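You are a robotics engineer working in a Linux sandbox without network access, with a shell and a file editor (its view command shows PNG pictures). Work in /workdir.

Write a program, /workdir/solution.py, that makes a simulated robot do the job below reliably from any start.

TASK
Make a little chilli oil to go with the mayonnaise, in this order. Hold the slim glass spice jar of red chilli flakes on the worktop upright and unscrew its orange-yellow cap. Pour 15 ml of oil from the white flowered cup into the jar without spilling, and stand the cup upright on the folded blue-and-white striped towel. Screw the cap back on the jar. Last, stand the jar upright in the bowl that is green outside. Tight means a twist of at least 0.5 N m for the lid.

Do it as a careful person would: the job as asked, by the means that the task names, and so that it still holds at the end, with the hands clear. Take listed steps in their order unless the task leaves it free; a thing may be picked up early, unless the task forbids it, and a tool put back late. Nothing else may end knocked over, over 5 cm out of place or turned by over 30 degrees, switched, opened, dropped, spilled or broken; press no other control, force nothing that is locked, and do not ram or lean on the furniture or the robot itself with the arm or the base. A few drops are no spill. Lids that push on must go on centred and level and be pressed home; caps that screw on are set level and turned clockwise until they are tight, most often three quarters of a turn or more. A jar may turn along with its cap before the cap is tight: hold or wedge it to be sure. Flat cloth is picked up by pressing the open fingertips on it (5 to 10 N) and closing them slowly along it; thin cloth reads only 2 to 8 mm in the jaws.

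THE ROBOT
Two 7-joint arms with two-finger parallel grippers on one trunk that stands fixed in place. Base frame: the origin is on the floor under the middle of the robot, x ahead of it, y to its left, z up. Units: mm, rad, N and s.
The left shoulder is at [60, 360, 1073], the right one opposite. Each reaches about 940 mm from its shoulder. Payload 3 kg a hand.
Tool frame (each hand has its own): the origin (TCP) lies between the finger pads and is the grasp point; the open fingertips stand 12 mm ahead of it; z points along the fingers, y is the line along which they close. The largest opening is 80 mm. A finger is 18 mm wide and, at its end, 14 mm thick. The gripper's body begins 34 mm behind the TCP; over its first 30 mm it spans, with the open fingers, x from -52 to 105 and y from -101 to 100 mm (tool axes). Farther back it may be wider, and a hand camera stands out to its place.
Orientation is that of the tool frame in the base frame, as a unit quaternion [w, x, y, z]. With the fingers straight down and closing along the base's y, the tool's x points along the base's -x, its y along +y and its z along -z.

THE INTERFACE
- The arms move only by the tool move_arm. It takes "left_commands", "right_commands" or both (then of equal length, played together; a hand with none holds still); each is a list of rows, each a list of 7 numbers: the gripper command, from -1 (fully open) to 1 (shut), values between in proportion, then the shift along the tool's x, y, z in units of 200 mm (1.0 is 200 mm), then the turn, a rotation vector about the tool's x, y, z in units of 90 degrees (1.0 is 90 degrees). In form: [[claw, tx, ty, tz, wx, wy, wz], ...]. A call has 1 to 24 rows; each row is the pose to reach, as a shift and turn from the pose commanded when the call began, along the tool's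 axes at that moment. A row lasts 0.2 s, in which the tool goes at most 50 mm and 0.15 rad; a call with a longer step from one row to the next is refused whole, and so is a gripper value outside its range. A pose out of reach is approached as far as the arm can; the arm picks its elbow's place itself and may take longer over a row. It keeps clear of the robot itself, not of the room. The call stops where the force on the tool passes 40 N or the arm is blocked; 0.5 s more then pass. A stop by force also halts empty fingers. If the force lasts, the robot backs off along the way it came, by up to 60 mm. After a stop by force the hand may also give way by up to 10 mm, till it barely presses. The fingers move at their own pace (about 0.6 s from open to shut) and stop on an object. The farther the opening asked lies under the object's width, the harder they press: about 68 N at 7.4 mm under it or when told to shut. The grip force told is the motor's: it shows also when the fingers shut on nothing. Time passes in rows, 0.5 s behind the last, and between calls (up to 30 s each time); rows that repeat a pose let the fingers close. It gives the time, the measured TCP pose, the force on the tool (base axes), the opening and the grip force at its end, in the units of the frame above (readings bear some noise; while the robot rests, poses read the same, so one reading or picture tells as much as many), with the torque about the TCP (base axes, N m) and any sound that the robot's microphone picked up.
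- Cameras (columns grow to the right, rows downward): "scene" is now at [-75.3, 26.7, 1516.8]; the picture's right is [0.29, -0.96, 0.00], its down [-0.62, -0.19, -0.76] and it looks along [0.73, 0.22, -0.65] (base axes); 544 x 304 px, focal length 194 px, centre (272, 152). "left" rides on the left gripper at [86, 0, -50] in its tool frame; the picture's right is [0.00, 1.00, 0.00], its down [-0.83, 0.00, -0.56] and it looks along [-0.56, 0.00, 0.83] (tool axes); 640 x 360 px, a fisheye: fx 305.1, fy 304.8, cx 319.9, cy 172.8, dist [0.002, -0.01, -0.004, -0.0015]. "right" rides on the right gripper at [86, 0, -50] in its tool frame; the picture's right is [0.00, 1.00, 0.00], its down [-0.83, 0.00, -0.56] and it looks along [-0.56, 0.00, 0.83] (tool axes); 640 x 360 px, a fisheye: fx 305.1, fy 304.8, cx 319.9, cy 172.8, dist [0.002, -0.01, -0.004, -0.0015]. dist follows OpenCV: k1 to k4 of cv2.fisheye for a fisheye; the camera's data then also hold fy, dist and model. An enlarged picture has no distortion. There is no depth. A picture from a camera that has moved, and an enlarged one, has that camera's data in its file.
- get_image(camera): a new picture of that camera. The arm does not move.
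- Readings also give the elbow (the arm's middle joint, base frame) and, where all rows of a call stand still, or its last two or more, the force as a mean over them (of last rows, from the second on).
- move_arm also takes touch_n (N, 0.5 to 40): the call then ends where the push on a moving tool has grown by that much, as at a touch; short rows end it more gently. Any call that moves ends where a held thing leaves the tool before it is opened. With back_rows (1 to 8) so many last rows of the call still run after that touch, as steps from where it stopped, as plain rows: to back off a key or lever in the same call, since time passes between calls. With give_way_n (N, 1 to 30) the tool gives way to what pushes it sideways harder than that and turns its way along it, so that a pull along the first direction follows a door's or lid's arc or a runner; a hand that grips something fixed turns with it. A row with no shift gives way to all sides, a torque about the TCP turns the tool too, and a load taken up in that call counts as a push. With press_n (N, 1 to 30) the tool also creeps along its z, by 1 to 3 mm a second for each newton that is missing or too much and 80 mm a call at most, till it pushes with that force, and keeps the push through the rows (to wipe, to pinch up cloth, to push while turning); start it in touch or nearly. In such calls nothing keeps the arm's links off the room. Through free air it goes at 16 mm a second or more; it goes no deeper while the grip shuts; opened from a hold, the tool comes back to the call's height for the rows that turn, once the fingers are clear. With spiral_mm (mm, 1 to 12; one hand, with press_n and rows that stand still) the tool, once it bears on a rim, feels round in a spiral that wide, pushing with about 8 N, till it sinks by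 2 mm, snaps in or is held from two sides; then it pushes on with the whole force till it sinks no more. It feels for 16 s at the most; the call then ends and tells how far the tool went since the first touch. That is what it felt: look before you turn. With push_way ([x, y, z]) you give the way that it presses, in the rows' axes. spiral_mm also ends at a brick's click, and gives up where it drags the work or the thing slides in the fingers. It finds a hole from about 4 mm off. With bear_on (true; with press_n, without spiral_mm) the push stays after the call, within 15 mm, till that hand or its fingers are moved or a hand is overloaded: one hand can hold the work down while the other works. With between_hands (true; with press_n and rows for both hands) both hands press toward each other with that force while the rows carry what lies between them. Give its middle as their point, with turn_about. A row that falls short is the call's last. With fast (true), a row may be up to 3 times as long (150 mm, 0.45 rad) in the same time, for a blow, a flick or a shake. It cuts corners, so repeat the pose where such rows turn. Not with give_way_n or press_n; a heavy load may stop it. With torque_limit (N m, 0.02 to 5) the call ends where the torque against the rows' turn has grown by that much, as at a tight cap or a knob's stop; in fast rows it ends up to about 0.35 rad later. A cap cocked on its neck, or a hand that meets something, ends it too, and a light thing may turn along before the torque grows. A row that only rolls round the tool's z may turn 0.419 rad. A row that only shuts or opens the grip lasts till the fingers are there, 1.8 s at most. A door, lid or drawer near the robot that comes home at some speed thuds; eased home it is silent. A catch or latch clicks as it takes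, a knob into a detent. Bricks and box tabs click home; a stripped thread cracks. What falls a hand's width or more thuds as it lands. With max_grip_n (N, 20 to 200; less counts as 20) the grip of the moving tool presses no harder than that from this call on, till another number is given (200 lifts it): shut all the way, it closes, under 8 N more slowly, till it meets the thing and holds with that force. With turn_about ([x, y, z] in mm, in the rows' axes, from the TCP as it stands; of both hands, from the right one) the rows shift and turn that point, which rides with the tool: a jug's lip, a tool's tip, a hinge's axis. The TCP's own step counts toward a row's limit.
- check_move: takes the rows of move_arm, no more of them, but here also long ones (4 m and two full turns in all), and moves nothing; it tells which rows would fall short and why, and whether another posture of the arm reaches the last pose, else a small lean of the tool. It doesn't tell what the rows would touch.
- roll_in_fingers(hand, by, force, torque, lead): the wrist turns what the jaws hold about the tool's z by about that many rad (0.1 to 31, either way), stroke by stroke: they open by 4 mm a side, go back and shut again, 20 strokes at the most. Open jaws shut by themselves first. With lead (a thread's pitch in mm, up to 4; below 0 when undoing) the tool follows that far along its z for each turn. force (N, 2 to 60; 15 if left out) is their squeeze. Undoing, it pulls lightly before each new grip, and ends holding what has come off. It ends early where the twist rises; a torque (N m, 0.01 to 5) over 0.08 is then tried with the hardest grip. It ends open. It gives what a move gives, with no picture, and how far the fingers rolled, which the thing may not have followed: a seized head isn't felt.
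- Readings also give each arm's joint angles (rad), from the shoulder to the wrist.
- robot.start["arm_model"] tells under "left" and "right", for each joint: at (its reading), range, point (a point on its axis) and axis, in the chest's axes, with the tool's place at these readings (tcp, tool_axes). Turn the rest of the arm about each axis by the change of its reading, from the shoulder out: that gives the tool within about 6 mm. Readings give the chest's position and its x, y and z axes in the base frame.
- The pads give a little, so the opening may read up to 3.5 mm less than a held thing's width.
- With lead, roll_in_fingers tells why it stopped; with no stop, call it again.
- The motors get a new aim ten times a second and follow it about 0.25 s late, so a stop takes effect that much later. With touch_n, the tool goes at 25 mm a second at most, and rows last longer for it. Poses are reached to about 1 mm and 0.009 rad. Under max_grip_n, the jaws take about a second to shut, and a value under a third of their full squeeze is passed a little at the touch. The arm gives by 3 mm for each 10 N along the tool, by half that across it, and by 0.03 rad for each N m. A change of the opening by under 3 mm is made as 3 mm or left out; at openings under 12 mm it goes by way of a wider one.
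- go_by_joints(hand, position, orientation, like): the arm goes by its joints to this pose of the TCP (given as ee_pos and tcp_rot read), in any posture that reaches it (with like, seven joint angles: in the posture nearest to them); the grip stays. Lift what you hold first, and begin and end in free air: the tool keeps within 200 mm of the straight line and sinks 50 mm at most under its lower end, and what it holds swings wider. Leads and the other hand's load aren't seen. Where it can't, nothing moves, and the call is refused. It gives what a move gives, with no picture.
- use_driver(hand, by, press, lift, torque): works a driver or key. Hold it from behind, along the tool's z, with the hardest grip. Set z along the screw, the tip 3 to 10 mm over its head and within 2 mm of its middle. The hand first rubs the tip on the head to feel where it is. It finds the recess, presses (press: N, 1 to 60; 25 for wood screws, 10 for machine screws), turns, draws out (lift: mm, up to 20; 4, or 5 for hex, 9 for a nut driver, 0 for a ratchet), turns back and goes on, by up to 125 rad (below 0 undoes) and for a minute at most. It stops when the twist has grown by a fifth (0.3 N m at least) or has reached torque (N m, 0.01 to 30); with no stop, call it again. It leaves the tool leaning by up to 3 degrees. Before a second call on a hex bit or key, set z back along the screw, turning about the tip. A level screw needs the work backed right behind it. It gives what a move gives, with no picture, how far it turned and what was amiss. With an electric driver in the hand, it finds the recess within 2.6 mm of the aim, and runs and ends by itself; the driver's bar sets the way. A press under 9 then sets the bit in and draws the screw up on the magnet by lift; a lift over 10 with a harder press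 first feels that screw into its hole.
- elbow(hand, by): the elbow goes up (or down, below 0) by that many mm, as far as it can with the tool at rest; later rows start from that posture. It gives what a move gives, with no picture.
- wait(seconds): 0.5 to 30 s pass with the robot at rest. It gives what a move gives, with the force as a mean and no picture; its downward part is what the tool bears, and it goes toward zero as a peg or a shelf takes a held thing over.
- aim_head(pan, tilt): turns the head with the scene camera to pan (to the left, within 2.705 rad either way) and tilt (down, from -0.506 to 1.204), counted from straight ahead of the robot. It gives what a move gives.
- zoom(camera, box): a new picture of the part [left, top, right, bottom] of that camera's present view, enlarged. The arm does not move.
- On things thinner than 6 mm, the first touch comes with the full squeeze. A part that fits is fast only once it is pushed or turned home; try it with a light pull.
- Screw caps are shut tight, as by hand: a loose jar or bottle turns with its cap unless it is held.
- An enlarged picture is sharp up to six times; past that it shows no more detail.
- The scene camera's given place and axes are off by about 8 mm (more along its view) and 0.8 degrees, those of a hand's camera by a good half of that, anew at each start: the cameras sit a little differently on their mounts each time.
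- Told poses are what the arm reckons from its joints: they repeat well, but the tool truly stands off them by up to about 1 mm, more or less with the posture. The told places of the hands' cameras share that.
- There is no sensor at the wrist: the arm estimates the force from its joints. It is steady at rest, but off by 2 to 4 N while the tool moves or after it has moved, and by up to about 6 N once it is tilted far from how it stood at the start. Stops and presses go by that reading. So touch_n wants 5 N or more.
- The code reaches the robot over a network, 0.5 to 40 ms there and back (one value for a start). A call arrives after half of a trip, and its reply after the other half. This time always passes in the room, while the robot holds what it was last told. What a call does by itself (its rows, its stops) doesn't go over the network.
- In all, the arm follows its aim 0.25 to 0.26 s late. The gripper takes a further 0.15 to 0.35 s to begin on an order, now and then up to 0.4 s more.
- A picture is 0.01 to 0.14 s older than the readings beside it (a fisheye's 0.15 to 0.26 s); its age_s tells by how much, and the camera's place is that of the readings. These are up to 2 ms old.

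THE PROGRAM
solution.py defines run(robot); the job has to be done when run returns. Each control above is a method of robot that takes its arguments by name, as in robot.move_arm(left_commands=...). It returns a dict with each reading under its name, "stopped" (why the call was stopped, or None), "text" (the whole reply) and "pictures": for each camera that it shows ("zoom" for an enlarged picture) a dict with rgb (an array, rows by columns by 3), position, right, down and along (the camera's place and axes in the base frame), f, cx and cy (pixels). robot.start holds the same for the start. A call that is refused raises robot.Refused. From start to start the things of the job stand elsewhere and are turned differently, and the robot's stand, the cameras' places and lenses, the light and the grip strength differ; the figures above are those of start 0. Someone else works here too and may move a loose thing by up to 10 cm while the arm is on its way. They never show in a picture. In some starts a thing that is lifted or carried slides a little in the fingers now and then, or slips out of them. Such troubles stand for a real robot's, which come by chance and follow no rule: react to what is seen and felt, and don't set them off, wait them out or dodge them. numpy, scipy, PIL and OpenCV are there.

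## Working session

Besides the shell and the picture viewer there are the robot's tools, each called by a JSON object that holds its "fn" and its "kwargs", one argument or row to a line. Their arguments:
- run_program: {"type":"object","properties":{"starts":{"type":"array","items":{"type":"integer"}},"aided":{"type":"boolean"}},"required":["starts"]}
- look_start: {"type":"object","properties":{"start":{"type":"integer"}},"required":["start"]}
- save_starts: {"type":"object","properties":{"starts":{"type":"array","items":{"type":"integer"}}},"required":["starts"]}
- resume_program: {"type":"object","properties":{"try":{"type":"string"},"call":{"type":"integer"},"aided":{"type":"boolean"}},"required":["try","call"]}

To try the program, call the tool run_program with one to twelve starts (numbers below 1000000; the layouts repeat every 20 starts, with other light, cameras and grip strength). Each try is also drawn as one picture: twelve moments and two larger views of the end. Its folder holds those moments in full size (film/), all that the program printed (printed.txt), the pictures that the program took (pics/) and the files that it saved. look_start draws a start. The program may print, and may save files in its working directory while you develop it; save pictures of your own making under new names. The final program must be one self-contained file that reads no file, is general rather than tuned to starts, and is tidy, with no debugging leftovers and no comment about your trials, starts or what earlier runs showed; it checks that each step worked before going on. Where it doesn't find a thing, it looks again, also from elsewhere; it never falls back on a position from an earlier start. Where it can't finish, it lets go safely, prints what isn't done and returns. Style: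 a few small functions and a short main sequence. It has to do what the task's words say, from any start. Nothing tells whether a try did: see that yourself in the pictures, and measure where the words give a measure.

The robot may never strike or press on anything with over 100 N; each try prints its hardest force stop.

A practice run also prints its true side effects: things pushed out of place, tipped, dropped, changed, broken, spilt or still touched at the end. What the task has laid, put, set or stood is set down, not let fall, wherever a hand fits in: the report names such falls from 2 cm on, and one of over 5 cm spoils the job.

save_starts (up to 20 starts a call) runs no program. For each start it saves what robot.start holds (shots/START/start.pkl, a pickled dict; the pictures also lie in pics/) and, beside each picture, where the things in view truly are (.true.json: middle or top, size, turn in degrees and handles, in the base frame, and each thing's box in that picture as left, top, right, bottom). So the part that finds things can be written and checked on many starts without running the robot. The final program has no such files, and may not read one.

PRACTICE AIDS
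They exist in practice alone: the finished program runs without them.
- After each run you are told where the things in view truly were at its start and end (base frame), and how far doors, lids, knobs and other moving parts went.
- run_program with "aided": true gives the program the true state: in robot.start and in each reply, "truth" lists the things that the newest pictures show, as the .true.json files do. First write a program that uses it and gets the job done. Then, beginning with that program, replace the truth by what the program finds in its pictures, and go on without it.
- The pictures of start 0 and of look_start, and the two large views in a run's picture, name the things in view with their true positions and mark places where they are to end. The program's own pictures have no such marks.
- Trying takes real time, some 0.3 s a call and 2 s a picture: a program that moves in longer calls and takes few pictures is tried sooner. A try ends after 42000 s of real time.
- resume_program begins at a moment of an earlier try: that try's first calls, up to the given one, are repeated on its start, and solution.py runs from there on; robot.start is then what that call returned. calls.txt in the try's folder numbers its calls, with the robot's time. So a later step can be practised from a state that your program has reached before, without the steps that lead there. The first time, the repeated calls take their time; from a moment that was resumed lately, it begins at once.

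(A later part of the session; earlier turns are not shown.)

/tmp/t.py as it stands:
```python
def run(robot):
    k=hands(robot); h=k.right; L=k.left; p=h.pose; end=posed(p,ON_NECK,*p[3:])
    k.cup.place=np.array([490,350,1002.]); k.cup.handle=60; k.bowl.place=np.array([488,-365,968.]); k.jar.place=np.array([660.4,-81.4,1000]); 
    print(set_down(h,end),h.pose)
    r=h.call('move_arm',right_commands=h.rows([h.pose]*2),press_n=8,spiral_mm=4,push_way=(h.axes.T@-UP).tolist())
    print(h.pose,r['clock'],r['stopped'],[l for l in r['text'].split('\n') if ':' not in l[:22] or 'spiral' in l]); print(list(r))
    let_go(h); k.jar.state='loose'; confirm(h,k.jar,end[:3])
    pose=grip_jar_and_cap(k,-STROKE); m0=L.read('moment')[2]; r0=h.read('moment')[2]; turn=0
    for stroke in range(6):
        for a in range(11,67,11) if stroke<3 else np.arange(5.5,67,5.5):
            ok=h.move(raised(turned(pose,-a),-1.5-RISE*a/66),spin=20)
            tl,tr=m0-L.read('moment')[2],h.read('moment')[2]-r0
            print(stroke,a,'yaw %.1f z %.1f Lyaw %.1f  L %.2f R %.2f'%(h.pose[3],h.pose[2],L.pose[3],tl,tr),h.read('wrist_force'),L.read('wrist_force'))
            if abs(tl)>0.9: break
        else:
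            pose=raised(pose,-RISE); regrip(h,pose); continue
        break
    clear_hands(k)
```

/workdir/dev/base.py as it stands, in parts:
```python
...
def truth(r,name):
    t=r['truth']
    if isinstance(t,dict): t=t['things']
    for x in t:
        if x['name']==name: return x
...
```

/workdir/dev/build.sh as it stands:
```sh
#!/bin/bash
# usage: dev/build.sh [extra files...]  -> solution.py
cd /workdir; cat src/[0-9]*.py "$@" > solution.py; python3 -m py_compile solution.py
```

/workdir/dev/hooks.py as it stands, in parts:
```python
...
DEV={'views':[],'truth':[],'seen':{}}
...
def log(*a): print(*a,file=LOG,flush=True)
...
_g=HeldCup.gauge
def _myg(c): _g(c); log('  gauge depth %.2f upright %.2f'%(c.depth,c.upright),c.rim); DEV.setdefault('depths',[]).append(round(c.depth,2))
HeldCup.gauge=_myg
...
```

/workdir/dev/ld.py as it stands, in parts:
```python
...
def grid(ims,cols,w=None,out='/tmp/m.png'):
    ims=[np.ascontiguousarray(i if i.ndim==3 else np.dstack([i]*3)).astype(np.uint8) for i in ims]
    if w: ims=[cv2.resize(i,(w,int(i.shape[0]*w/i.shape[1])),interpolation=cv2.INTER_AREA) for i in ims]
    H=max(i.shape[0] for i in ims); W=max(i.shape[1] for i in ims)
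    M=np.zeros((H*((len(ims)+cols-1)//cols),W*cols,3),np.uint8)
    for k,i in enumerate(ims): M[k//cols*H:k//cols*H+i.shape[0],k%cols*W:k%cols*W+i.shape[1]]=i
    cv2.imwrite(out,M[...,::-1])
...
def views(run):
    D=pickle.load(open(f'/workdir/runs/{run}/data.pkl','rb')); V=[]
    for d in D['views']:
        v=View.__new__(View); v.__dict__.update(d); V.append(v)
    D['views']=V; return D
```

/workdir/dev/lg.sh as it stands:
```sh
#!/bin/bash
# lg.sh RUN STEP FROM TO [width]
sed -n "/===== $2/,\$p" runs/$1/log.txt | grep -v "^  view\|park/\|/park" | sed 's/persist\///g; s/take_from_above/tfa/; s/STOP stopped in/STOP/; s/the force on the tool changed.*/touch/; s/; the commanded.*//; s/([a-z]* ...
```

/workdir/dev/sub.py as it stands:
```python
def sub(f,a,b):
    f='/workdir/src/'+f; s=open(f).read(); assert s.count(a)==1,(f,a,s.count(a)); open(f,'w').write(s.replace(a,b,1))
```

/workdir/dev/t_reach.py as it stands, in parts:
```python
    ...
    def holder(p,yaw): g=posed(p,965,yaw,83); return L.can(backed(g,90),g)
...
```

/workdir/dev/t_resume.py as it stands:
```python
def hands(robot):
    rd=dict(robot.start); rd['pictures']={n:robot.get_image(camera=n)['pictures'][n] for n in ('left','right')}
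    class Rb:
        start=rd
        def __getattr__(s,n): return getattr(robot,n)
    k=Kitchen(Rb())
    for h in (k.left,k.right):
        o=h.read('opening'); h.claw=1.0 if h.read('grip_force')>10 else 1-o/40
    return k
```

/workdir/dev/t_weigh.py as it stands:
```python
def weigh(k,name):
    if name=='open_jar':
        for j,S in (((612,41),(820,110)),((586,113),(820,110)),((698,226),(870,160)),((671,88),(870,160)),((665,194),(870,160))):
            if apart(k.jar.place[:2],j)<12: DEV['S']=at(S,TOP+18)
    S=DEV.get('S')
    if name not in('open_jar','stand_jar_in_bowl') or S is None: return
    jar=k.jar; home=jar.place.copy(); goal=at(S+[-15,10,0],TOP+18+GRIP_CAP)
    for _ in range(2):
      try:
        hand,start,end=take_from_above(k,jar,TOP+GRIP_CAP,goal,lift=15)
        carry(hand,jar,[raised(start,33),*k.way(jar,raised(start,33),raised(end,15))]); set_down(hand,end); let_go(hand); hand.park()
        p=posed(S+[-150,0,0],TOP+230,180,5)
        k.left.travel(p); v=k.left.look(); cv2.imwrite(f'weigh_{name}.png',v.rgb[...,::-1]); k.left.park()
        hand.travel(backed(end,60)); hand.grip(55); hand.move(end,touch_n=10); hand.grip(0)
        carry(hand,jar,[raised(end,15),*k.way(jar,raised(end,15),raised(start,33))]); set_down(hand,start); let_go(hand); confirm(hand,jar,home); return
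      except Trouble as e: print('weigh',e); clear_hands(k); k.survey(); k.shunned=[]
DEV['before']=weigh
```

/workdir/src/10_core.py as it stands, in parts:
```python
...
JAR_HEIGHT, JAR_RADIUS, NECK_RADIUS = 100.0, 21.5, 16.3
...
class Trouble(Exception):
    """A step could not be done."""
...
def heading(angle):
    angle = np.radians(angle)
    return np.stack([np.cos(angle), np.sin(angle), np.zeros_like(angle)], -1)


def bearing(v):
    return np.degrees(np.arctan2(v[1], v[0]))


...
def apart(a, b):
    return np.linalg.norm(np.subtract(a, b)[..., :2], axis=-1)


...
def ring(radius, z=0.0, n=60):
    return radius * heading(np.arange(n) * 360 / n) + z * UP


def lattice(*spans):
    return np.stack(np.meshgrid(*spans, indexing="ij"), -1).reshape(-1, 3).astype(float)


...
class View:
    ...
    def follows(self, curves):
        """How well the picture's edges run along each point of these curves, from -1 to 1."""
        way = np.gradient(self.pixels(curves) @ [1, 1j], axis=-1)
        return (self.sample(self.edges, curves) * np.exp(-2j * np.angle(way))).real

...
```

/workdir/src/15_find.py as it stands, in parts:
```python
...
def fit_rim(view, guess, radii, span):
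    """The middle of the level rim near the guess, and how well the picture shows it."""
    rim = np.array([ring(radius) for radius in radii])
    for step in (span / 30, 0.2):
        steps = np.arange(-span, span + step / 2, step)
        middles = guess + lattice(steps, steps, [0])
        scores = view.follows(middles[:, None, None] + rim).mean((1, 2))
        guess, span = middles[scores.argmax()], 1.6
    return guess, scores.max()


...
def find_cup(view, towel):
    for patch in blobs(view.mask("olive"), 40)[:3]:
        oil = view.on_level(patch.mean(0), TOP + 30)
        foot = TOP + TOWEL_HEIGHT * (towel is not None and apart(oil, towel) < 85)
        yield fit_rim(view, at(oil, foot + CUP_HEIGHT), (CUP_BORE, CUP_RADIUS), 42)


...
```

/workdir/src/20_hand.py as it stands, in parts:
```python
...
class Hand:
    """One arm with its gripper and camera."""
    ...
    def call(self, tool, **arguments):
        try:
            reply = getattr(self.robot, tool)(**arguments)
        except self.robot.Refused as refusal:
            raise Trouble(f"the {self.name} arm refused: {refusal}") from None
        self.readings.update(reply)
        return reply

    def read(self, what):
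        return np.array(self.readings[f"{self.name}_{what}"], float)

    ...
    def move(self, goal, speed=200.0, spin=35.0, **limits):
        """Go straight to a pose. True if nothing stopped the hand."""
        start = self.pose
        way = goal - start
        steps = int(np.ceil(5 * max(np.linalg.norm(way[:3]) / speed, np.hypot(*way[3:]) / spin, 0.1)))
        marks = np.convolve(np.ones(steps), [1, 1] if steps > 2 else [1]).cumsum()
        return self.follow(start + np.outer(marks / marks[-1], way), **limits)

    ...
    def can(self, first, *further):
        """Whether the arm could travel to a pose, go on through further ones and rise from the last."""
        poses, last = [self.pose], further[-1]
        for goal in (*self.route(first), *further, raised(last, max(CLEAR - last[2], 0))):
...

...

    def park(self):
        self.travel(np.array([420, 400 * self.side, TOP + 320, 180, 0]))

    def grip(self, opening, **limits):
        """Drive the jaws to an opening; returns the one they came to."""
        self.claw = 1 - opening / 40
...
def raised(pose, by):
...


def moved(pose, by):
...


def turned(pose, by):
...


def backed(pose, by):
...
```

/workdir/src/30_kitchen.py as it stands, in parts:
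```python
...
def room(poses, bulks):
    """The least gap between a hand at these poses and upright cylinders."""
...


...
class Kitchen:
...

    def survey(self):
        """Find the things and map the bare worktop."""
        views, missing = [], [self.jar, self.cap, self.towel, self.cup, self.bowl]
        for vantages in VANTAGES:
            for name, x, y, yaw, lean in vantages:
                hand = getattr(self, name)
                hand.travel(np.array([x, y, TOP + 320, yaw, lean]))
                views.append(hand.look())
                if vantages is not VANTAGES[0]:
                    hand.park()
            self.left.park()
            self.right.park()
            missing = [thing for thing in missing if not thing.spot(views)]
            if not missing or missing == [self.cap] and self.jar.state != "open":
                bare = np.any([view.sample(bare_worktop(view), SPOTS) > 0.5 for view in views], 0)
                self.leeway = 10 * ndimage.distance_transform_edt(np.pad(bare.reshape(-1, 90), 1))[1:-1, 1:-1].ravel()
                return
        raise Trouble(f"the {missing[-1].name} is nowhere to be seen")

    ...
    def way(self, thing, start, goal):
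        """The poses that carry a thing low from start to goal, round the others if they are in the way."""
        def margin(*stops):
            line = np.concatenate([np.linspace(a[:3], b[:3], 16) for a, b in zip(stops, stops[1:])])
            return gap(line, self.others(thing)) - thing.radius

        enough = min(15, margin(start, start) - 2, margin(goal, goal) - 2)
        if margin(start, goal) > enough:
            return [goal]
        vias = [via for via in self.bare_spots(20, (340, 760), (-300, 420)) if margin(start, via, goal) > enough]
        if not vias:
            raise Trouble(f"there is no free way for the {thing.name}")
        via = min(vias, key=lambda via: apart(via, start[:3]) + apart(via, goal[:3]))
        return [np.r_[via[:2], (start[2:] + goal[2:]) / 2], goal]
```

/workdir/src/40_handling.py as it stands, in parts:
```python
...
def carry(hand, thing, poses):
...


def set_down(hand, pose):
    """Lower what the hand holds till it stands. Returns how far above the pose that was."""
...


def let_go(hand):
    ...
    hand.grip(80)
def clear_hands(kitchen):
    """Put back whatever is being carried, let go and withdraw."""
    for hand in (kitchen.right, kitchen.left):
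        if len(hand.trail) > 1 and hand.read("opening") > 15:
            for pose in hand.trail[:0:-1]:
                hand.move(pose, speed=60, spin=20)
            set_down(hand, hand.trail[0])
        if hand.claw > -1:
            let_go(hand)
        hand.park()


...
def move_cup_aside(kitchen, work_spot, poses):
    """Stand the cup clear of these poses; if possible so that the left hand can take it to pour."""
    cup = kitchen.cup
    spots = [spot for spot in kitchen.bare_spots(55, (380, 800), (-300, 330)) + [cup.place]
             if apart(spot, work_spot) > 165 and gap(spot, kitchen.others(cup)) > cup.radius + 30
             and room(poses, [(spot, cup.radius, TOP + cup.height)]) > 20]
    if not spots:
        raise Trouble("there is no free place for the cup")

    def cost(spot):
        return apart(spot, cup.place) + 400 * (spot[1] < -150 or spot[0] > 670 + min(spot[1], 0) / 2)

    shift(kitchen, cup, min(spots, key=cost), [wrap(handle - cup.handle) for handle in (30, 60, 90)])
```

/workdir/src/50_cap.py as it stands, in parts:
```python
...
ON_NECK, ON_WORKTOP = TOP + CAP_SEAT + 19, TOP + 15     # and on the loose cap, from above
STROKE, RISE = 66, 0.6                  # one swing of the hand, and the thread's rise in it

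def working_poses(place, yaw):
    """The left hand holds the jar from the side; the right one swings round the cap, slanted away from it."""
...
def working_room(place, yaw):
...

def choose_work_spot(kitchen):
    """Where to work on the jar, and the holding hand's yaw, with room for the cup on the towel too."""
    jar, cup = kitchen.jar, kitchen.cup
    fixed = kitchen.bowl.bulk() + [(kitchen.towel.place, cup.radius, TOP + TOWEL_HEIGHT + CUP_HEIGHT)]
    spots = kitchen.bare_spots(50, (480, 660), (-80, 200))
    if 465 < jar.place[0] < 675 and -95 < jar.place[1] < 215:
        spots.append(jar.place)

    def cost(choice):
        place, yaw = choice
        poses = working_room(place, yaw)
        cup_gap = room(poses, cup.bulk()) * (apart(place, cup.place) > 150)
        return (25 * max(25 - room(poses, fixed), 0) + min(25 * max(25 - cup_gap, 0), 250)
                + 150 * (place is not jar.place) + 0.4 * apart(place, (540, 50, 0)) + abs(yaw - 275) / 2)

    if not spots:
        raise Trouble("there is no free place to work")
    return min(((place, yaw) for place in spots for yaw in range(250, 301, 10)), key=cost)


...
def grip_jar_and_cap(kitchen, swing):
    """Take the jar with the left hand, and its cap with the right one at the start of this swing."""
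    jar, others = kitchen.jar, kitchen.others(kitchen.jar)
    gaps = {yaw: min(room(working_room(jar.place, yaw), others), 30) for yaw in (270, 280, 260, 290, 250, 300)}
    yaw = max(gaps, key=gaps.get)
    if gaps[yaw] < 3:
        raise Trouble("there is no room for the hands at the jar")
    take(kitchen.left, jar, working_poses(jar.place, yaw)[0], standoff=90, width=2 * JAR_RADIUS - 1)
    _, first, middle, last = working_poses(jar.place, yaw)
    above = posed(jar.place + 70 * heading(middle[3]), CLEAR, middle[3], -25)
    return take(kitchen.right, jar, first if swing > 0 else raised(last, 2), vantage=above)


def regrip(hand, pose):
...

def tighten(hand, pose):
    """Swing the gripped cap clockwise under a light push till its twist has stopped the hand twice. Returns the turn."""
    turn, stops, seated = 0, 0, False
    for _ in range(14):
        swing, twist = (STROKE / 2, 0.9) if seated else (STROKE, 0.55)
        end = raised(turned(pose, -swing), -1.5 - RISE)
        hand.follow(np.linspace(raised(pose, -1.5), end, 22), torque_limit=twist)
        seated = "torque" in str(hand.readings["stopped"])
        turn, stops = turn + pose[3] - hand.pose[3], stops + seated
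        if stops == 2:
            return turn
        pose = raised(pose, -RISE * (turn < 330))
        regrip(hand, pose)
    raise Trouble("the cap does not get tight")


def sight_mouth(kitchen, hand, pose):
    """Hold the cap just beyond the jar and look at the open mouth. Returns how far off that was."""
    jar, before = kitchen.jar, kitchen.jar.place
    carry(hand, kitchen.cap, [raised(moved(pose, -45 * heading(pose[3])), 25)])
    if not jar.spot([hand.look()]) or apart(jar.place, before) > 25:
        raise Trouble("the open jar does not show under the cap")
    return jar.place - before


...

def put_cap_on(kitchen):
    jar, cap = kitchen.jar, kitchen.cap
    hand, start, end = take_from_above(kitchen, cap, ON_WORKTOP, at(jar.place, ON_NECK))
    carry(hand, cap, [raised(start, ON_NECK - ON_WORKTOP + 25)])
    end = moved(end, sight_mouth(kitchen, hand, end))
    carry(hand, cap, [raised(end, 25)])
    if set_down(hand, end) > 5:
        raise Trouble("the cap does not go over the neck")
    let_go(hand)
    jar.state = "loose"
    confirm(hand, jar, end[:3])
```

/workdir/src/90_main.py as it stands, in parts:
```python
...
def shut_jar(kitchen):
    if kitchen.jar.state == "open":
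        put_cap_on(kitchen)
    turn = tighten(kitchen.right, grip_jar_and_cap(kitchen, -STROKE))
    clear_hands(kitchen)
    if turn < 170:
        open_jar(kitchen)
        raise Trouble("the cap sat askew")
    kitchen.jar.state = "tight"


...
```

```bash
cd /workdir; python3 - <<'E'
exec(open('dev/sub.py').read())
sub('15_find.py','''    """The middle of the level rim near the guess, and how well the picture shows it."""
    rim = np.array([ring(radius) for radius in radii])
    for step in (span / 30, 0.2):
        steps = np.arange(-span, span + step / 2, step)
        middles = guess + lattice(steps, steps, [0])
        scores = view.follows(middles[:, None, None] + rim).mean((1, 2))
        guess, span = middles[scores.argmax()], 1.6
    return guess, scores.max()
''','''    """The middle of the level rim near the guess, and how well the picture shows it. No edge runs beyond a rim."""
    rim = np.array([ring(radius) for radius in radii])
    beyond = np.multiply.outer([1.17, 1.29], radii[-1] * heading(bearing(guess - view.origin) + np.linspace(-50, 50, 12)))
    for step, weight in ((span / 30, 1), (0.2, 0)):
        steps = np.arange(-span, span + step / 2, step)
        middles = guess + lattice(steps, steps, [0])[:, None, None]
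        scores = view.follows(middles + rim).mean((1, 2)) - weight * view.follows(middles + beyond).clip(0).mean((1, 2))
        guess, span = middles[scores.argmax(), 0, 0], 1.6
    return guess, scores.max()
''')
sub('50_cap.py','''    carry(hand, cap, [raised(end, 25)])
    if set_down(hand, end) > 5:
        raise Trouble("the cap does not go over the neck")
    let_go(hand)
''','''    carry(hand, cap, [raised(end, 25)])
    seat_cap(hand, end)
    let_go(hand)
''')
sub('50_cap.py','''def put_cap_on(kitchen):''','''def seat_cap(hand, pose):
    """The cap fits closely: lower it at one place after another round the aim till it goes over the neck."""
    for offset in (np.zeros(3), *ring(1.1, n=6), *ring(2.2, n=11)):
        hand.move(raised(moved(pose, offset), 17), speed=30)
        if set_down(hand, moved(pose, offset)) < 5:
            return
    raise Trouble("the cap does not go over the neck")


def put_cap_on(kitchen):''')
E
cat > /tmp/g.py <<'E'
exec(open('dev/ld.py').read())
E={}
for s in (14,1,7,9,17,0):
  V=views(f'017_start{s}')['views']
  for i,v in enumerate(V[:40]):
    if v.size[0]!=640 or v.opening<70: continue
    for n,f in (('cup',lambda v:find_cup(v,v.truth.get('towel'))),('bowl',find_bowl)):
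        if n in v.truth:
            c=[(sc,apart(p,v.truth[n])) for p,sc in f(v) if sc>0.55]
            E.setdefault(n,[]).append(max(c)[1] if c else np.nan)
for n,e in E.items(): e=np.array(e); print(n,len(e),'found',np.isfinite(e).sum(),'mean',np.nanmean(e),'worst',np.sort(e[np.isfinite(e)])[-5:])
E
python3 /tmp/g.py; sed 's/((span \/ 30, 1)/((span \/ 30, 0)/' src/15_find.py > /tmp/f0.py; sed -i "1a exec(open('/tmp/f0.py').read())" /tmp/g.py; python3 /tmp/g.py
python3 - <<'E'
s=open('/tmp/t.py').read()
a=s.index('    print(set_down'); b=s.index('    let_go(h)')
open('/tmp/t.py','w').write(s[:a]+'    seat_cap(h,end)\n'+s[b:])
E
bash dev/build.sh dev/hooks.py dev/t_resume.py /tmp/t.py
```

```text
cup 225 found 52 mean 1.6372212066941867 worst [2.84 3.15 4.24 4.34 5.5 ]
bowl 206 found 34 mean 4.001563434236049 worst [ 5.12  5.13  5.21  5.37 16.24]
cup 225 found 52 mean 1.6536854312558693 worst [3.15 3.35 4.24 4.34 5.5 ]
bowl 206 found 34 mean 3.926913043262065 worst [ 5.12  5.21  5.37  5.62 16.29]
```

{"fn": "resume_program", "kwargs": {
  "try": "017_start7",
  "call": 211
}}

```text
start 7: the program crashed; ended at 361 s after 17 calls; force stops 0; side effects: none; picture: runs/019_start7/film.png
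truly, at the start (base frame, mm): chilli flakes jar middle [698.0, 226.0, 950.0], turned 44.0 degrees; flowered cup middle [516.0, 15.0, 943.0], turned -1.0 degrees; folded tea towel middle [488.0, 344.0, 908.0], turned -14.0 degrees; dip bowl top [488.0, -365.0, 908.0], turned -141.0 degrees; stick blender middle [819.0, -346.0, 1171.0], turned -70.0 degrees; lid middle [698.0, 226.0, 994.0], turned 44.0 degrees; blender shaft middle [770.0, -363.0, 1000.0], turned -70.0 degrees; green bowl middle [488.0, -365.0, 934.0], turned -141.0 degrees; blending beaker middle [743.0, -373.0, 977.0], turned -90.0 degrees
truly, at the end (base frame, mm): chilli flakes jar middle [658.0, -82.0, 950.0], turned 24.0 degrees; flowered cup middle [490.0, 356.0, 959.0], turned 0.0 degrees; folded tea towel middle [489.0, 344.0, 908.0], turned -14.0 degrees; dip bowl top [488.0, -365.0, 908.0], turned -141.0 degrees; lid middle [658.0, -82.0, 998.0], turned 55.0 degrees; blender plug middle [920.0, -40.0, 952.0], turned -90.0 degrees; socket switch middle [941.0, -107.0, 952.0], turned to 9.0 degrees (shut -9.0, open 9.0); blender shaft middle [770.0, -363.0, 1000.0], turned -70.0 degrees; blending beaker middle [743.0, -373.0, 977.0], turned -90.0 degrees; stick blender middle [819.0, -346.0, 1171.0], turned -70.0 degrees; blender cord middle [909.0, -269.0, 957.0]; kitchen scale middle [870.0, 160.0, 909.0], turned -90.0 degrees; top drawer middle [579.0, -285.0, 780.0], slid to 0.0 (shut 0.0, open 475.0); green bowl middle [488.0, -365.0, 934.0], turned -141.0 degrees; wooden spoon middle [1060.0, -100.0, 908.0], turned -88.0 degrees
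truly, parts that move: kitchen scale tare button slides from 0 (shut) to 2 (open) mm: -0 at the start, -0 to -0 on the way, -0 at the end; socket switch turns from -9 (shut) to 9 (open) degrees: 9 at the start, 9 to 9 on the way, 9 at the end; top drawer slides from 0 (shut) to 475 (open) mm: 0 at the start, 0 to 0 on the way, 0 at the end; speed dial turns from 0 (shut) to 160 (open) degrees: 0 at the start, 0 to 0 on the way, 0 at the end
Traceback (most recent call last):
  File "solution.py", line 1109, in run
    let_go(h); k.jar.state='loose'; confirm(h,k.jar,end[:3])
                                    ~~~~~~~^^^^^^^^^^^^^^^^^
  File "solution.py", line 620, in confirm
    raise Trouble(f"the {thing.name} does not stand where it was put")
<run_path>.Trouble: the jar does not stand where it was put
```

```bash
cd /workdir; sed 's/STOP.*/STOP/; s/  */ /g' runs/019_start7/log.txt | cut -c1-130; cat > /tmp/g.py <<'E'
exec(open('dev/ld.py').read())
import json
f=sorted(glob.glob('runs/019_start7/pics/*right*.png'))[-1]; im=cv2.imread(f)[...,::-1]
grid([im],1,w=480)
E
python3 /tmp/g.py
```

```text
342.0 r <module>/seat_cap [ 660.5 -81.1 1021.1 204.8 -0.1] op 37.8 F [-0.5 -1. -0.1] Mz -0.01 
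343.3 r seat_cap/set_down [ 660.3 -81.1 1015.1 204.8 -0.1] op 37.8 F [-1. 0. 0.1] Mz 0.06 {'touch_n': 10} STOP
344.6 r <module>/seat_cap [ 661.6 -82.2 1020.5 204.8 -0.1] op 37.8 F [-0.1 -0.1 0. ] Mz -0.09 
345.9 r seat_cap/set_down [ 661.2 -81.1 1014.9 204.8 -0.1] op 37.8 F [ 0. 0.2 -0.5] Mz 0.02 {'touch_n': 10} STOP
347.2 r <module>/seat_cap [ 661.3 -80.1 1020.5 204.8 -0.1] op 37.8 F [ 0.1 0.3 -1.1] Mz -0.14 
348.5 r seat_cap/set_down [ 661.5 -81.1 1015. 204.8 -0.1] op 37.8 F [-0.5 -0.2 0.3] Mz 0.01 {'touch_n': 10} STOP
349.8 r <module>/seat_cap [ 660.4 -80.2 1020.3 204.8 -0.1] op 37.8 F [-0.2 -1.4 -0.9] Mz -0.08 
351.1 r seat_cap/set_down [ 659.4 -80.6 1014.9 204.8 -0.2] op 37.8 F [-0.6 0.1 0.3] Mz 0.1 {'touch_n': 10} STOP
352.4 r <module>/seat_cap [ 659.6 -81.7 1021. 204.8 -0.2] op 37.8 F [ 0.6 0. -1. ] Mz -0.08 
353.8 r seat_cap/set_down [ 659.5 -80.8 1008.6 204.8 -0.3] op 37.8 F [-0.2 -0.4 0.3] Mz 0.05 {'touch_n': 10} 
356.5 r seat_cap/set_down [ 658.6 -81.7 1003.8 204.8 0.1] op 37.8 F [-0.6 -1.6 5.3] Mz 0.02 {'touch_n': 6} 
358.0 r _run_code/<module>/let_go/grip [ 658.4 -81.8 1003.7 204.8 0.1] op 51.8 F [-0.2 0. 0. ] Mz 0.02 
359.9 r <module>/let_go [ 659.1 -81.9 1060.3 204.8 0.1] op 51.8 F [ 0.3 -0.5 -0.5] Mz -0.04 
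361.4 r _run_code/<module>/let_go/grip [ 659.1 -81.9 1060.3 204.8 0.1] op 79.8 F [ 0.2 -0.5 -0.6] Mz -0.04 
 view 0 {}
 spot jar 1 NOT loose 
```

```bash
cd /workdir; sed -i "s/^        o=h.read('opening'); h.claw=.*/&\n        if o<79: h.brightest=0.0; h.lens=np.zeros(3)/" dev/t_resume.py; bash dev/build.sh dev/hooks.py dev/t_resume.py /tmp/t.py
```

```text
(no output)
```

{"fn": "resume_program", "kwargs": {
  "try": "017_start7",
  "call": 211
}}

```text
start 7: the program crashed; ended at 406 s after 42 calls; force stops 0; side effects: chilli flakes jar is still touched; picture: runs/020_start7/film.png
truly, at the start (base frame, mm): chilli flakes jar middle [698.0, 226.0, 950.0], turned 44.0 degrees; flowered cup middle [516.0, 15.0, 943.0], turned -1.0 degrees; folded tea towel middle [488.0, 344.0, 908.0], turned -14.0 degrees; dip bowl top [488.0, -365.0, 908.0], turned -141.0 degrees; stick blender middle [819.0, -346.0, 1171.0], turned -70.0 degrees; lid middle [698.0, 226.0, 994.0], turned 44.0 degrees; blender shaft middle [770.0, -363.0, 1000.0], turned -70.0 degrees; green bowl middle [488.0, -365.0, 934.0], turned -141.0 degrees; blending beaker middle [743.0, -373.0, 977.0], turned -90.0 degrees
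truly, at the end (base frame, mm): chilli flakes jar middle [658.0, -81.0, 950.0], turned 26.0 degrees; flowered cup middle [490.0, 356.0, 959.0], turned 0.0 degrees; folded tea towel middle [489.0, 344.0, 908.0], turned -14.0 degrees; dip bowl top [488.0, -365.0, 908.0], turned -141.0 degrees; lid middle [658.0, -81.0, 997.0], turned -11.0 degrees; kitchen scale tare button middle [784.0, 105.0, 919.0], slid to -0.0 (shut 0.0, open 2.0); blender plug middle [920.0, -40.0, 952.0], turned -90.0 degrees; socket switch middle [941.0, -107.0, 952.0], turned to 9.0 degrees (shut -9.0, open 9.0); top drawer middle [579.0, -285.0, 780.0], slid to 0.0 (shut 0.0, open 475.0); blender shaft middle [770.0, -363.0, 1000.0], turned -70.0 degrees; blending beaker middle [743.0, -373.0, 977.0], turned -90.0 degrees; blender cord middle [909.0, -269.0, 957.0]; kitchen scale middle [870.0, 160.0, 909.0], turned -90.0 degrees; green bowl middle [488.0, -365.0, 934.0], turned -141.0 degrees; stick blender middle [819.0, -346.0, 1171.0], turned -70.0 degrees; blender turbo key middle [795.0, -354.0, 1203.0], slid to -0.0 (shut 0.0, open 2.0)
truly, parts that move: kitchen scale tare button slides from 0 (shut) to 2 (open) mm: -0 at the start, -0 to -0 on the way, -0 at the end; socket switch turns from -9 (shut) to 9 (open) degrees: 9 at the start, 9 to 9 on the way, 9 at the end; top drawer slides from 0 (shut) to 475 (open) mm: 0 at the start, 0 to 0 on the way, 0 at the end; speed dial turns from 0 (shut) to 160 (open) degrees: 0 at the start, 0 to 0 on the way, 0 at the end; blender turbo key slides from 0 (shut) to 2 (open) mm: -0 at the start, -0 to -0 on the way, -0 at the end; blender on key slides from 0 (shut) to 2 (open) mm: -0 at the start, -0 to -0 on the way, -0 at the end
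0 11 yaw 275.2 z 1000.3 Lyaw 269.9  L 0.05 R 0.00 [ 1.2 -1.6  6.5] [-1.1 -1.2  0.4]
0 22 yaw 263.6 z 1000.1 Lyaw 269.8  L -0.03 R 0.06 [-1.1 -3.   9.6] [ 0.7 -0.7  1.3]
0 33 yaw 253.1 z 1000.0 Lyaw 269.9  L 0.15 R 0.17 [-1.8 -3.3 15.4] [ 2.8 -1.   0. ]
0 44 yaw 242.1 z 999.8 Lyaw 270.0  L 0.11 R 0.03 [-4.2 -3.5 20.2] [ 4.7 -1.4  1.3]
0 55 yaw 231.1 z 999.5 Lyaw 270.0  L 0.12 R 0.17 [-4.4 -3.6 24.1] [ 5.2 -2.3 -0.4]
0 66 yaw 219.8 z 999.3 Lyaw 270.1  L 0.12 R 0.25 [-6.4 -4.9 29. ] [ 5.7 -1.9  1.2]
Traceback (most recent call last):
  File "solution.py", line 1119, in run
    pose=raised(pose,-RISE); regrip(h,pose); continue
                             ~~~~~~^^^^^^^^
  File "solution.py", line 740, in regrip
    raise Trouble("the fingers lost the cap")
<run_path>.Trouble: the fingers lost the cap
```

```bash
cd /workdir; python3 - <<'E'
s=open('/tmp/t.py').read()
s=s.replace("ok=h.move(raised(turned(pose,-a),-1.5-RISE*a/66),spin=20)","d=11 if stroke<3 else 5.5; ok=h.move(raised(turned(h.pose,-d),-RISE*d/66),spin=20)")
s=s.replace("if abs(tl)>0.9: break","if abs(tl)>0.95: DEV['n']=DEV.get('n',0)+1\n            if DEV.get('n',0)>2: break")
s=s.replace("print(stroke,a,","if stroke>2 or a>60: print(stroke,a,")
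open('/tmp/t.py','w').write(s)
E
bash dev/build.sh dev/hooks.py dev/t_resume.py /tmp/t.py
```

```text
(no output)
```

{"fn": "resume_program", "kwargs": {
  "try": "017_start7",
  "call": 211
}}

```text
start 7: the program ran to its end; ended at 488 s after 93 calls; force stops 0; side effects: none; picture: runs/021_start7/film.png
truly, at the start (base frame, mm): chilli flakes jar middle [698.0, 226.0, 950.0], turned 44.0 degrees; flowered cup middle [516.0, 15.0, 943.0], turned -1.0 degrees; folded tea towel middle [488.0, 344.0, 908.0], turned -14.0 degrees; dip bowl top [488.0, -365.0, 908.0], turned -141.0 degrees; stick blender middle [819.0, -346.0, 1171.0], turned -70.0 degrees; lid middle [698.0, 226.0, 994.0], turned 44.0 degrees; blender shaft middle [770.0, -363.0, 1000.0], turned -70.0 degrees; green bowl middle [488.0, -365.0, 934.0], turned -141.0 degrees; blending beaker middle [743.0, -373.0, 977.0], turned -90.0 degrees
truly, at the end (base frame, mm): chilli flakes jar middle [660.0, -82.0, 950.0], turned 4.0 degrees; flowered cup middle [490.0, 356.0, 959.0], turned 0.0 degrees; folded tea towel middle [489.0, 344.0, 908.0], turned -14.0 degrees; dip bowl top [488.0, -365.0, 908.0], turned -141.0 degrees; green bowl middle [488.0, -365.0, 934.0], turned -141.0 degrees; blender turbo key middle [795.0, -354.0, 1203.0], slid to -0.0 (shut 0.0, open 2.0); blender on key middle [801.0, -352.0, 1227.0], slid to -0.0 (shut 0.0, open 2.0); stick blender middle [819.0, -346.0, 1171.0], turned -70.0 degrees; blender shaft middle [770.0, -363.0, 1000.0], turned -70.0 degrees; blending beaker middle [743.0, -373.0, 977.0], turned -90.0 degrees; speed dial middle [832.0, -341.0, 1269.0], turned to 0.0 degrees (shut 0.0, open 160.0)
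truly, parts that move: kitchen scale tare button slides from 0 (shut) to 2 (open) mm: -0 at the start, -0 to -0 on the way, -0 at the end; socket switch turns from -9 (shut) to 9 (open) degrees: 9 at the start, 9 to 9 on the way, 9 at the end; top drawer slides from 0 (shut) to 475 (open) mm: 0 at the start, 0 to 0 on the way, 0 at the end; speed dial turns from 0 (shut) to 160 (open) degrees: 0 at the start, 0 to 0 on the way, 0 at the end; blender turbo key slides from 0 (shut) to 2 (open) mm: -0 at the start, -0 to -0 on the way, -0 at the end; blender on key slides from 0 (shut) to 2 (open) mm: -0 at the start, -0 to -0 on the way, -0 at the end
0 66 yaw 220.0 z 999.1 Lyaw 270.0  L -0.03 R 0.17 [-1.7 -2.1  0.2] [ 3.1 -1.5  0.6]
1 66 yaw 219.8 z 998.6 Lyaw 270.1  L -0.18 R 0.27 [-1.2 -2.8  2.4] [ 0.3 -0.5  0.8]
2 66 yaw 220.3 z 998.0 Lyaw 270.0  L -0.13 R 0.05 [-3.3 -1.5  0.8] [ 1.2 -1.2  1.2]
3 5.5 yaw 280.4 z 997.8 Lyaw 270.0  L -0.03 R 0.05 [ 0.9 -0.8 -0.8] [ 0.5 -0.3  1.4]
3 11.0 yaw 275.1 z 997.8 Lyaw 270.0  L -0.11 R 0.06 [ 0.2 -1.3  1.1] [-0.3 -1.6  1. ]
3 16.5 yaw 269.6 z 997.7 Lyaw 270.0  L -0.05 R -0.06 [-1.  -1.  -0.6] [ 1.  -1.9  0.9]
3 22.0 yaw 264.0 z 997.6 Lyaw 269.9  L -0.05 R 0.01 [ 0.9 -1.   0.6] [ 0.5 -1.2  1.3]
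3 27.5 yaw 258.6 z 997.6 Lyaw 270.0  L -0.15 R 0.02 [-0.1 -0.9 -0.3] [-0.7 -1.7  1.4]
3 33.0 yaw 253.3 z 997.5 Lyaw 270.1  L -0.06 R -0.02 [-2.9 -1.5 -0.2] [1.7 0.  2.2]
3 38.5 yaw 247.4 z 997.3 Lyaw 270.0  L -0.23 R 0.12 [-1.4 -2.3  0.5] [ 0.2 -3.   1.3]
3 44.0 yaw 241.9 z 997.3 Lyaw 270.0  L -0.30 R 0.17 [-1.1 -1.9  1.6] [ 0.1 -0.8  0.5]
3 49.5 yaw 236.8 z 997.3 Lyaw 269.8  L 0.00 R 0.37 [-0.7 -0.5  0.1] [ 0.5 -1.   1.8]
3 55.0 yaw 231.8 z 997.2 Lyaw 269.5  L 0.11 R 0.50 [-2.  -0.7  0. ] [ 2.2 -2.1  1.4]
3 60.5 yaw 226.4 z 997.2 Lyaw 269.2  L 0.38 R 0.65 [-3.3 -1.2  1.3] [ 1.9 -2.5  2. ]
3 66.0 yaw 221.3 z 997.1 Lyaw 268.9  L 0.53 R 0.90 [-2.3 -0.4  2.4] [ 2.  -2.1  2. ]
4 5.5 yaw 282.2 z 997.2 Lyaw 268.7  L 0.76 R 0.69 [-1.2  0.1 -0.2] [ 1.3 -2.4  2. ]
4 11.0 yaw 276.6 z 997.1 Lyaw 268.6  L 0.75 R 0.93 [ 0.5 -0.9  0.2] [ 0.1 -2.   1.8]
4 16.5 yaw 271.2 z 997.1 Lyaw 268.4  L 0.81 R 0.83 [-0.5  1.1  1.3] [ 0.1 -3.2  1.6]
4 22.0 yaw 265.0 z 997.1 Lyaw 269.1  L 0.35 R 0.60 [ 0.  -4.2  0. ] [-0.7 -1.5  1.4]
4 27.5 yaw 261.4 z 997.3 Lyaw 267.5  L 1.14 R 1.44 [ 0.7 -3.8 -1. ] [-2.2 -0.2  3.6]
4 33.0 yaw 256.1 z 997.3 Lyaw 267.3  L 1.43 R 1.61 [-0.3 -2.3  0.1] [-0.8 -0.4  3. ]
4 38.5 yaw 250.1 z 997.4 Lyaw 267.8  L 1.22 R 1.27 [-0.7 -3.8  0.9] [-0.9  0.7  3.2]
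```

```bash
cd /workdir; python3 - <<'E'
exec(open('dev/sub.py').read())
s=open('src/50_cap.py').read()
a=s.index('def tighten'); b=s.index('def sight_mouth')
s=s[:a]+'''def tighten(hand, holder, pose):
    """Turn the gripped cap clockwise by small steps till the twist between the hands shows it tight. Returns the turn."""
    def twist():
        return (hand.read("moment")[2] - holder.read("moment")[2]) / 2

    slack, firm_steps = twist(), 0
    for step in range(96):
        if step and step % 8 == 0:
            regrip(hand, raised(pose, -RISE * min(step // 8, 5)))
        if not hand.move(raised(turned(hand.pose, -STROKE / 8), -RISE / 8), spin=22):
            raise Trouble("the cap does not turn")
        firm_steps += twist() - slack > 0.6
        if twist() - slack > 0.95 or firm_steps == 5:
            return step * STROKE / 8
    raise Trouble("the cap does not get tight")


'''+s[b:]
open('src/50_cap.py','w').write(s)
sub('90_main.py','tighten(kitchen.right, grip','tighten(kitchen.right, kitchen.left, grip')
sub('50_cap.py','''def choose_work_spot(kitchen):''','''def can_work(kitchen, place, yaw):
    hold, first, _, last = working_poses(place, yaw)
    return (kitchen.right.can(backed(first, 75), first, last, backed(last, 75))
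            and kitchen.left.can(backed(hold, 90), hold, backed(hold, 60)))


def choose_work_spot(kitchen):''')
sub('50_cap.py','''    if not spots:
        raise Trouble("there is no free place to work")
    return min(((place, yaw) for place in spots for yaw in range(250, 301, 10)), key=cost)
''','''    for place, yaw in sorted(((place, yaw) for place in spots for yaw in HOLDING_YAWS), key=cost):
        if can_work(kitchen, place, yaw):
            return place, yaw
    raise Trouble("there is no free place to work")
''')
sub('50_cap.py','''STROKE, RISE =''','''HOLDING_YAWS = (270, 280, 260, 290, 250, 300)
STROKE, RISE =''')
sub('50_cap.py','''    gaps = {yaw: min(room(working_room(jar.place, yaw), others), 30) for yaw in (270, 280, 260, 290, 250, 300)}
    yaw = max(gaps, key=gaps.get)
    if gaps[yaw] < 3:
        raise Trouble("there is no room for the hands at the jar")
''','''    gaps = {yaw: min(room(working_room(jar.place, yaw), others), 25) for yaw in HOLDING_YAWS
            if can_work(kitchen, jar.place, yaw)}
    if max(gaps.values(), default=0) < 3:
        raise Trouble("there is no room for the hands at the jar")
    yaw = max(gaps, key=gaps.get)
''')
sub('40_handling.py','''        if hand.claw > -1:
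            let_go(hand)
        hand.park()
''','''        if hand.claw > -1:
            let_go(hand)
    kitchen.park()
''')
sub('30_kitchen.py','''            self.left.park()
            self.right.park()
''','''            self.park()
''')
sub('30_kitchen.py','''    def survey(self):''','''    def park(self):
        self.right.park()
        self.left.park()

    def survey(self):''')
sub('30_kitchen.py','''        if not vias:
            raise Trouble(f"there is no free way for the {thing.name}")
''','''        if not vias:
            return [raised(start, JAR_HEIGHT), raised(goal, JAR_HEIGHT), goal]
''')
sub('30_kitchen.py','''round the others if they are in the way."""''','''round the others or else over them."""''')
E
cat >> dev/hooks.py <<'E'
_call2=Hand.call
def _sounds(h,tool,**a):
    r=_call2(h,tool,**a)
    for l in r['text'].split('\n'):
        if any(w in l for w in('sound','heard','microphone','thud','crack','click')): log('  SOUND',l); print('SOUND',round(h.readings['clock']),l[:80])
    return r
Hand.call=_sounds
E
sed -i "s/DEV.setdefault('depths',\[\]).append(round(c.depth,2))/DEV.setdefault('depths',[]).append(round(float(c.depth),2))/" dev/hooks.py
ls runs/017*/weigh*; python3 - <<'E'
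exec(open('dev/ld.py').read())
grid([cv2.imread(f)[60:300,160:480,::-1][::-1,::-1] for f in sorted(glob.glob('runs/017*/weigh*'))],4,w=280)
E
bash dev/build.sh dev/hooks.py dev/t_weigh.py
```

```text
runs/017_start1/weigh_open_jar.png
runs/017_start17/weigh_open_jar.png
runs/017_start7/weigh_open_jar.png
runs/017_start9/weigh_open_jar.png
```

View /tmp/m.png

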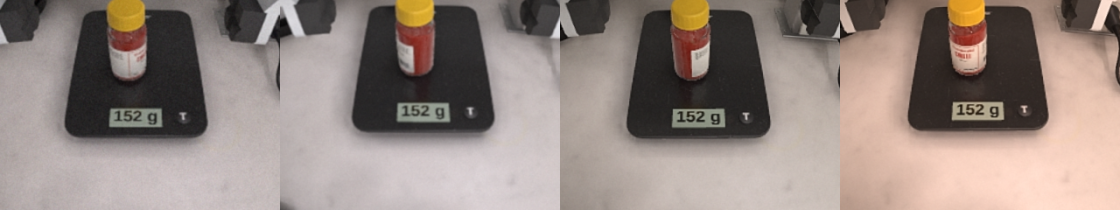

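```bash
cd /workdir; sed -i "s/if name not in('open_jar','stand_jar_in_bowl') or/if name!='stand_jar_in_bowl' or/" dev/t_weigh.py; bash dev/build.sh dev/hooks.py dev/t_weigh.py
```

```text
(no output)
```

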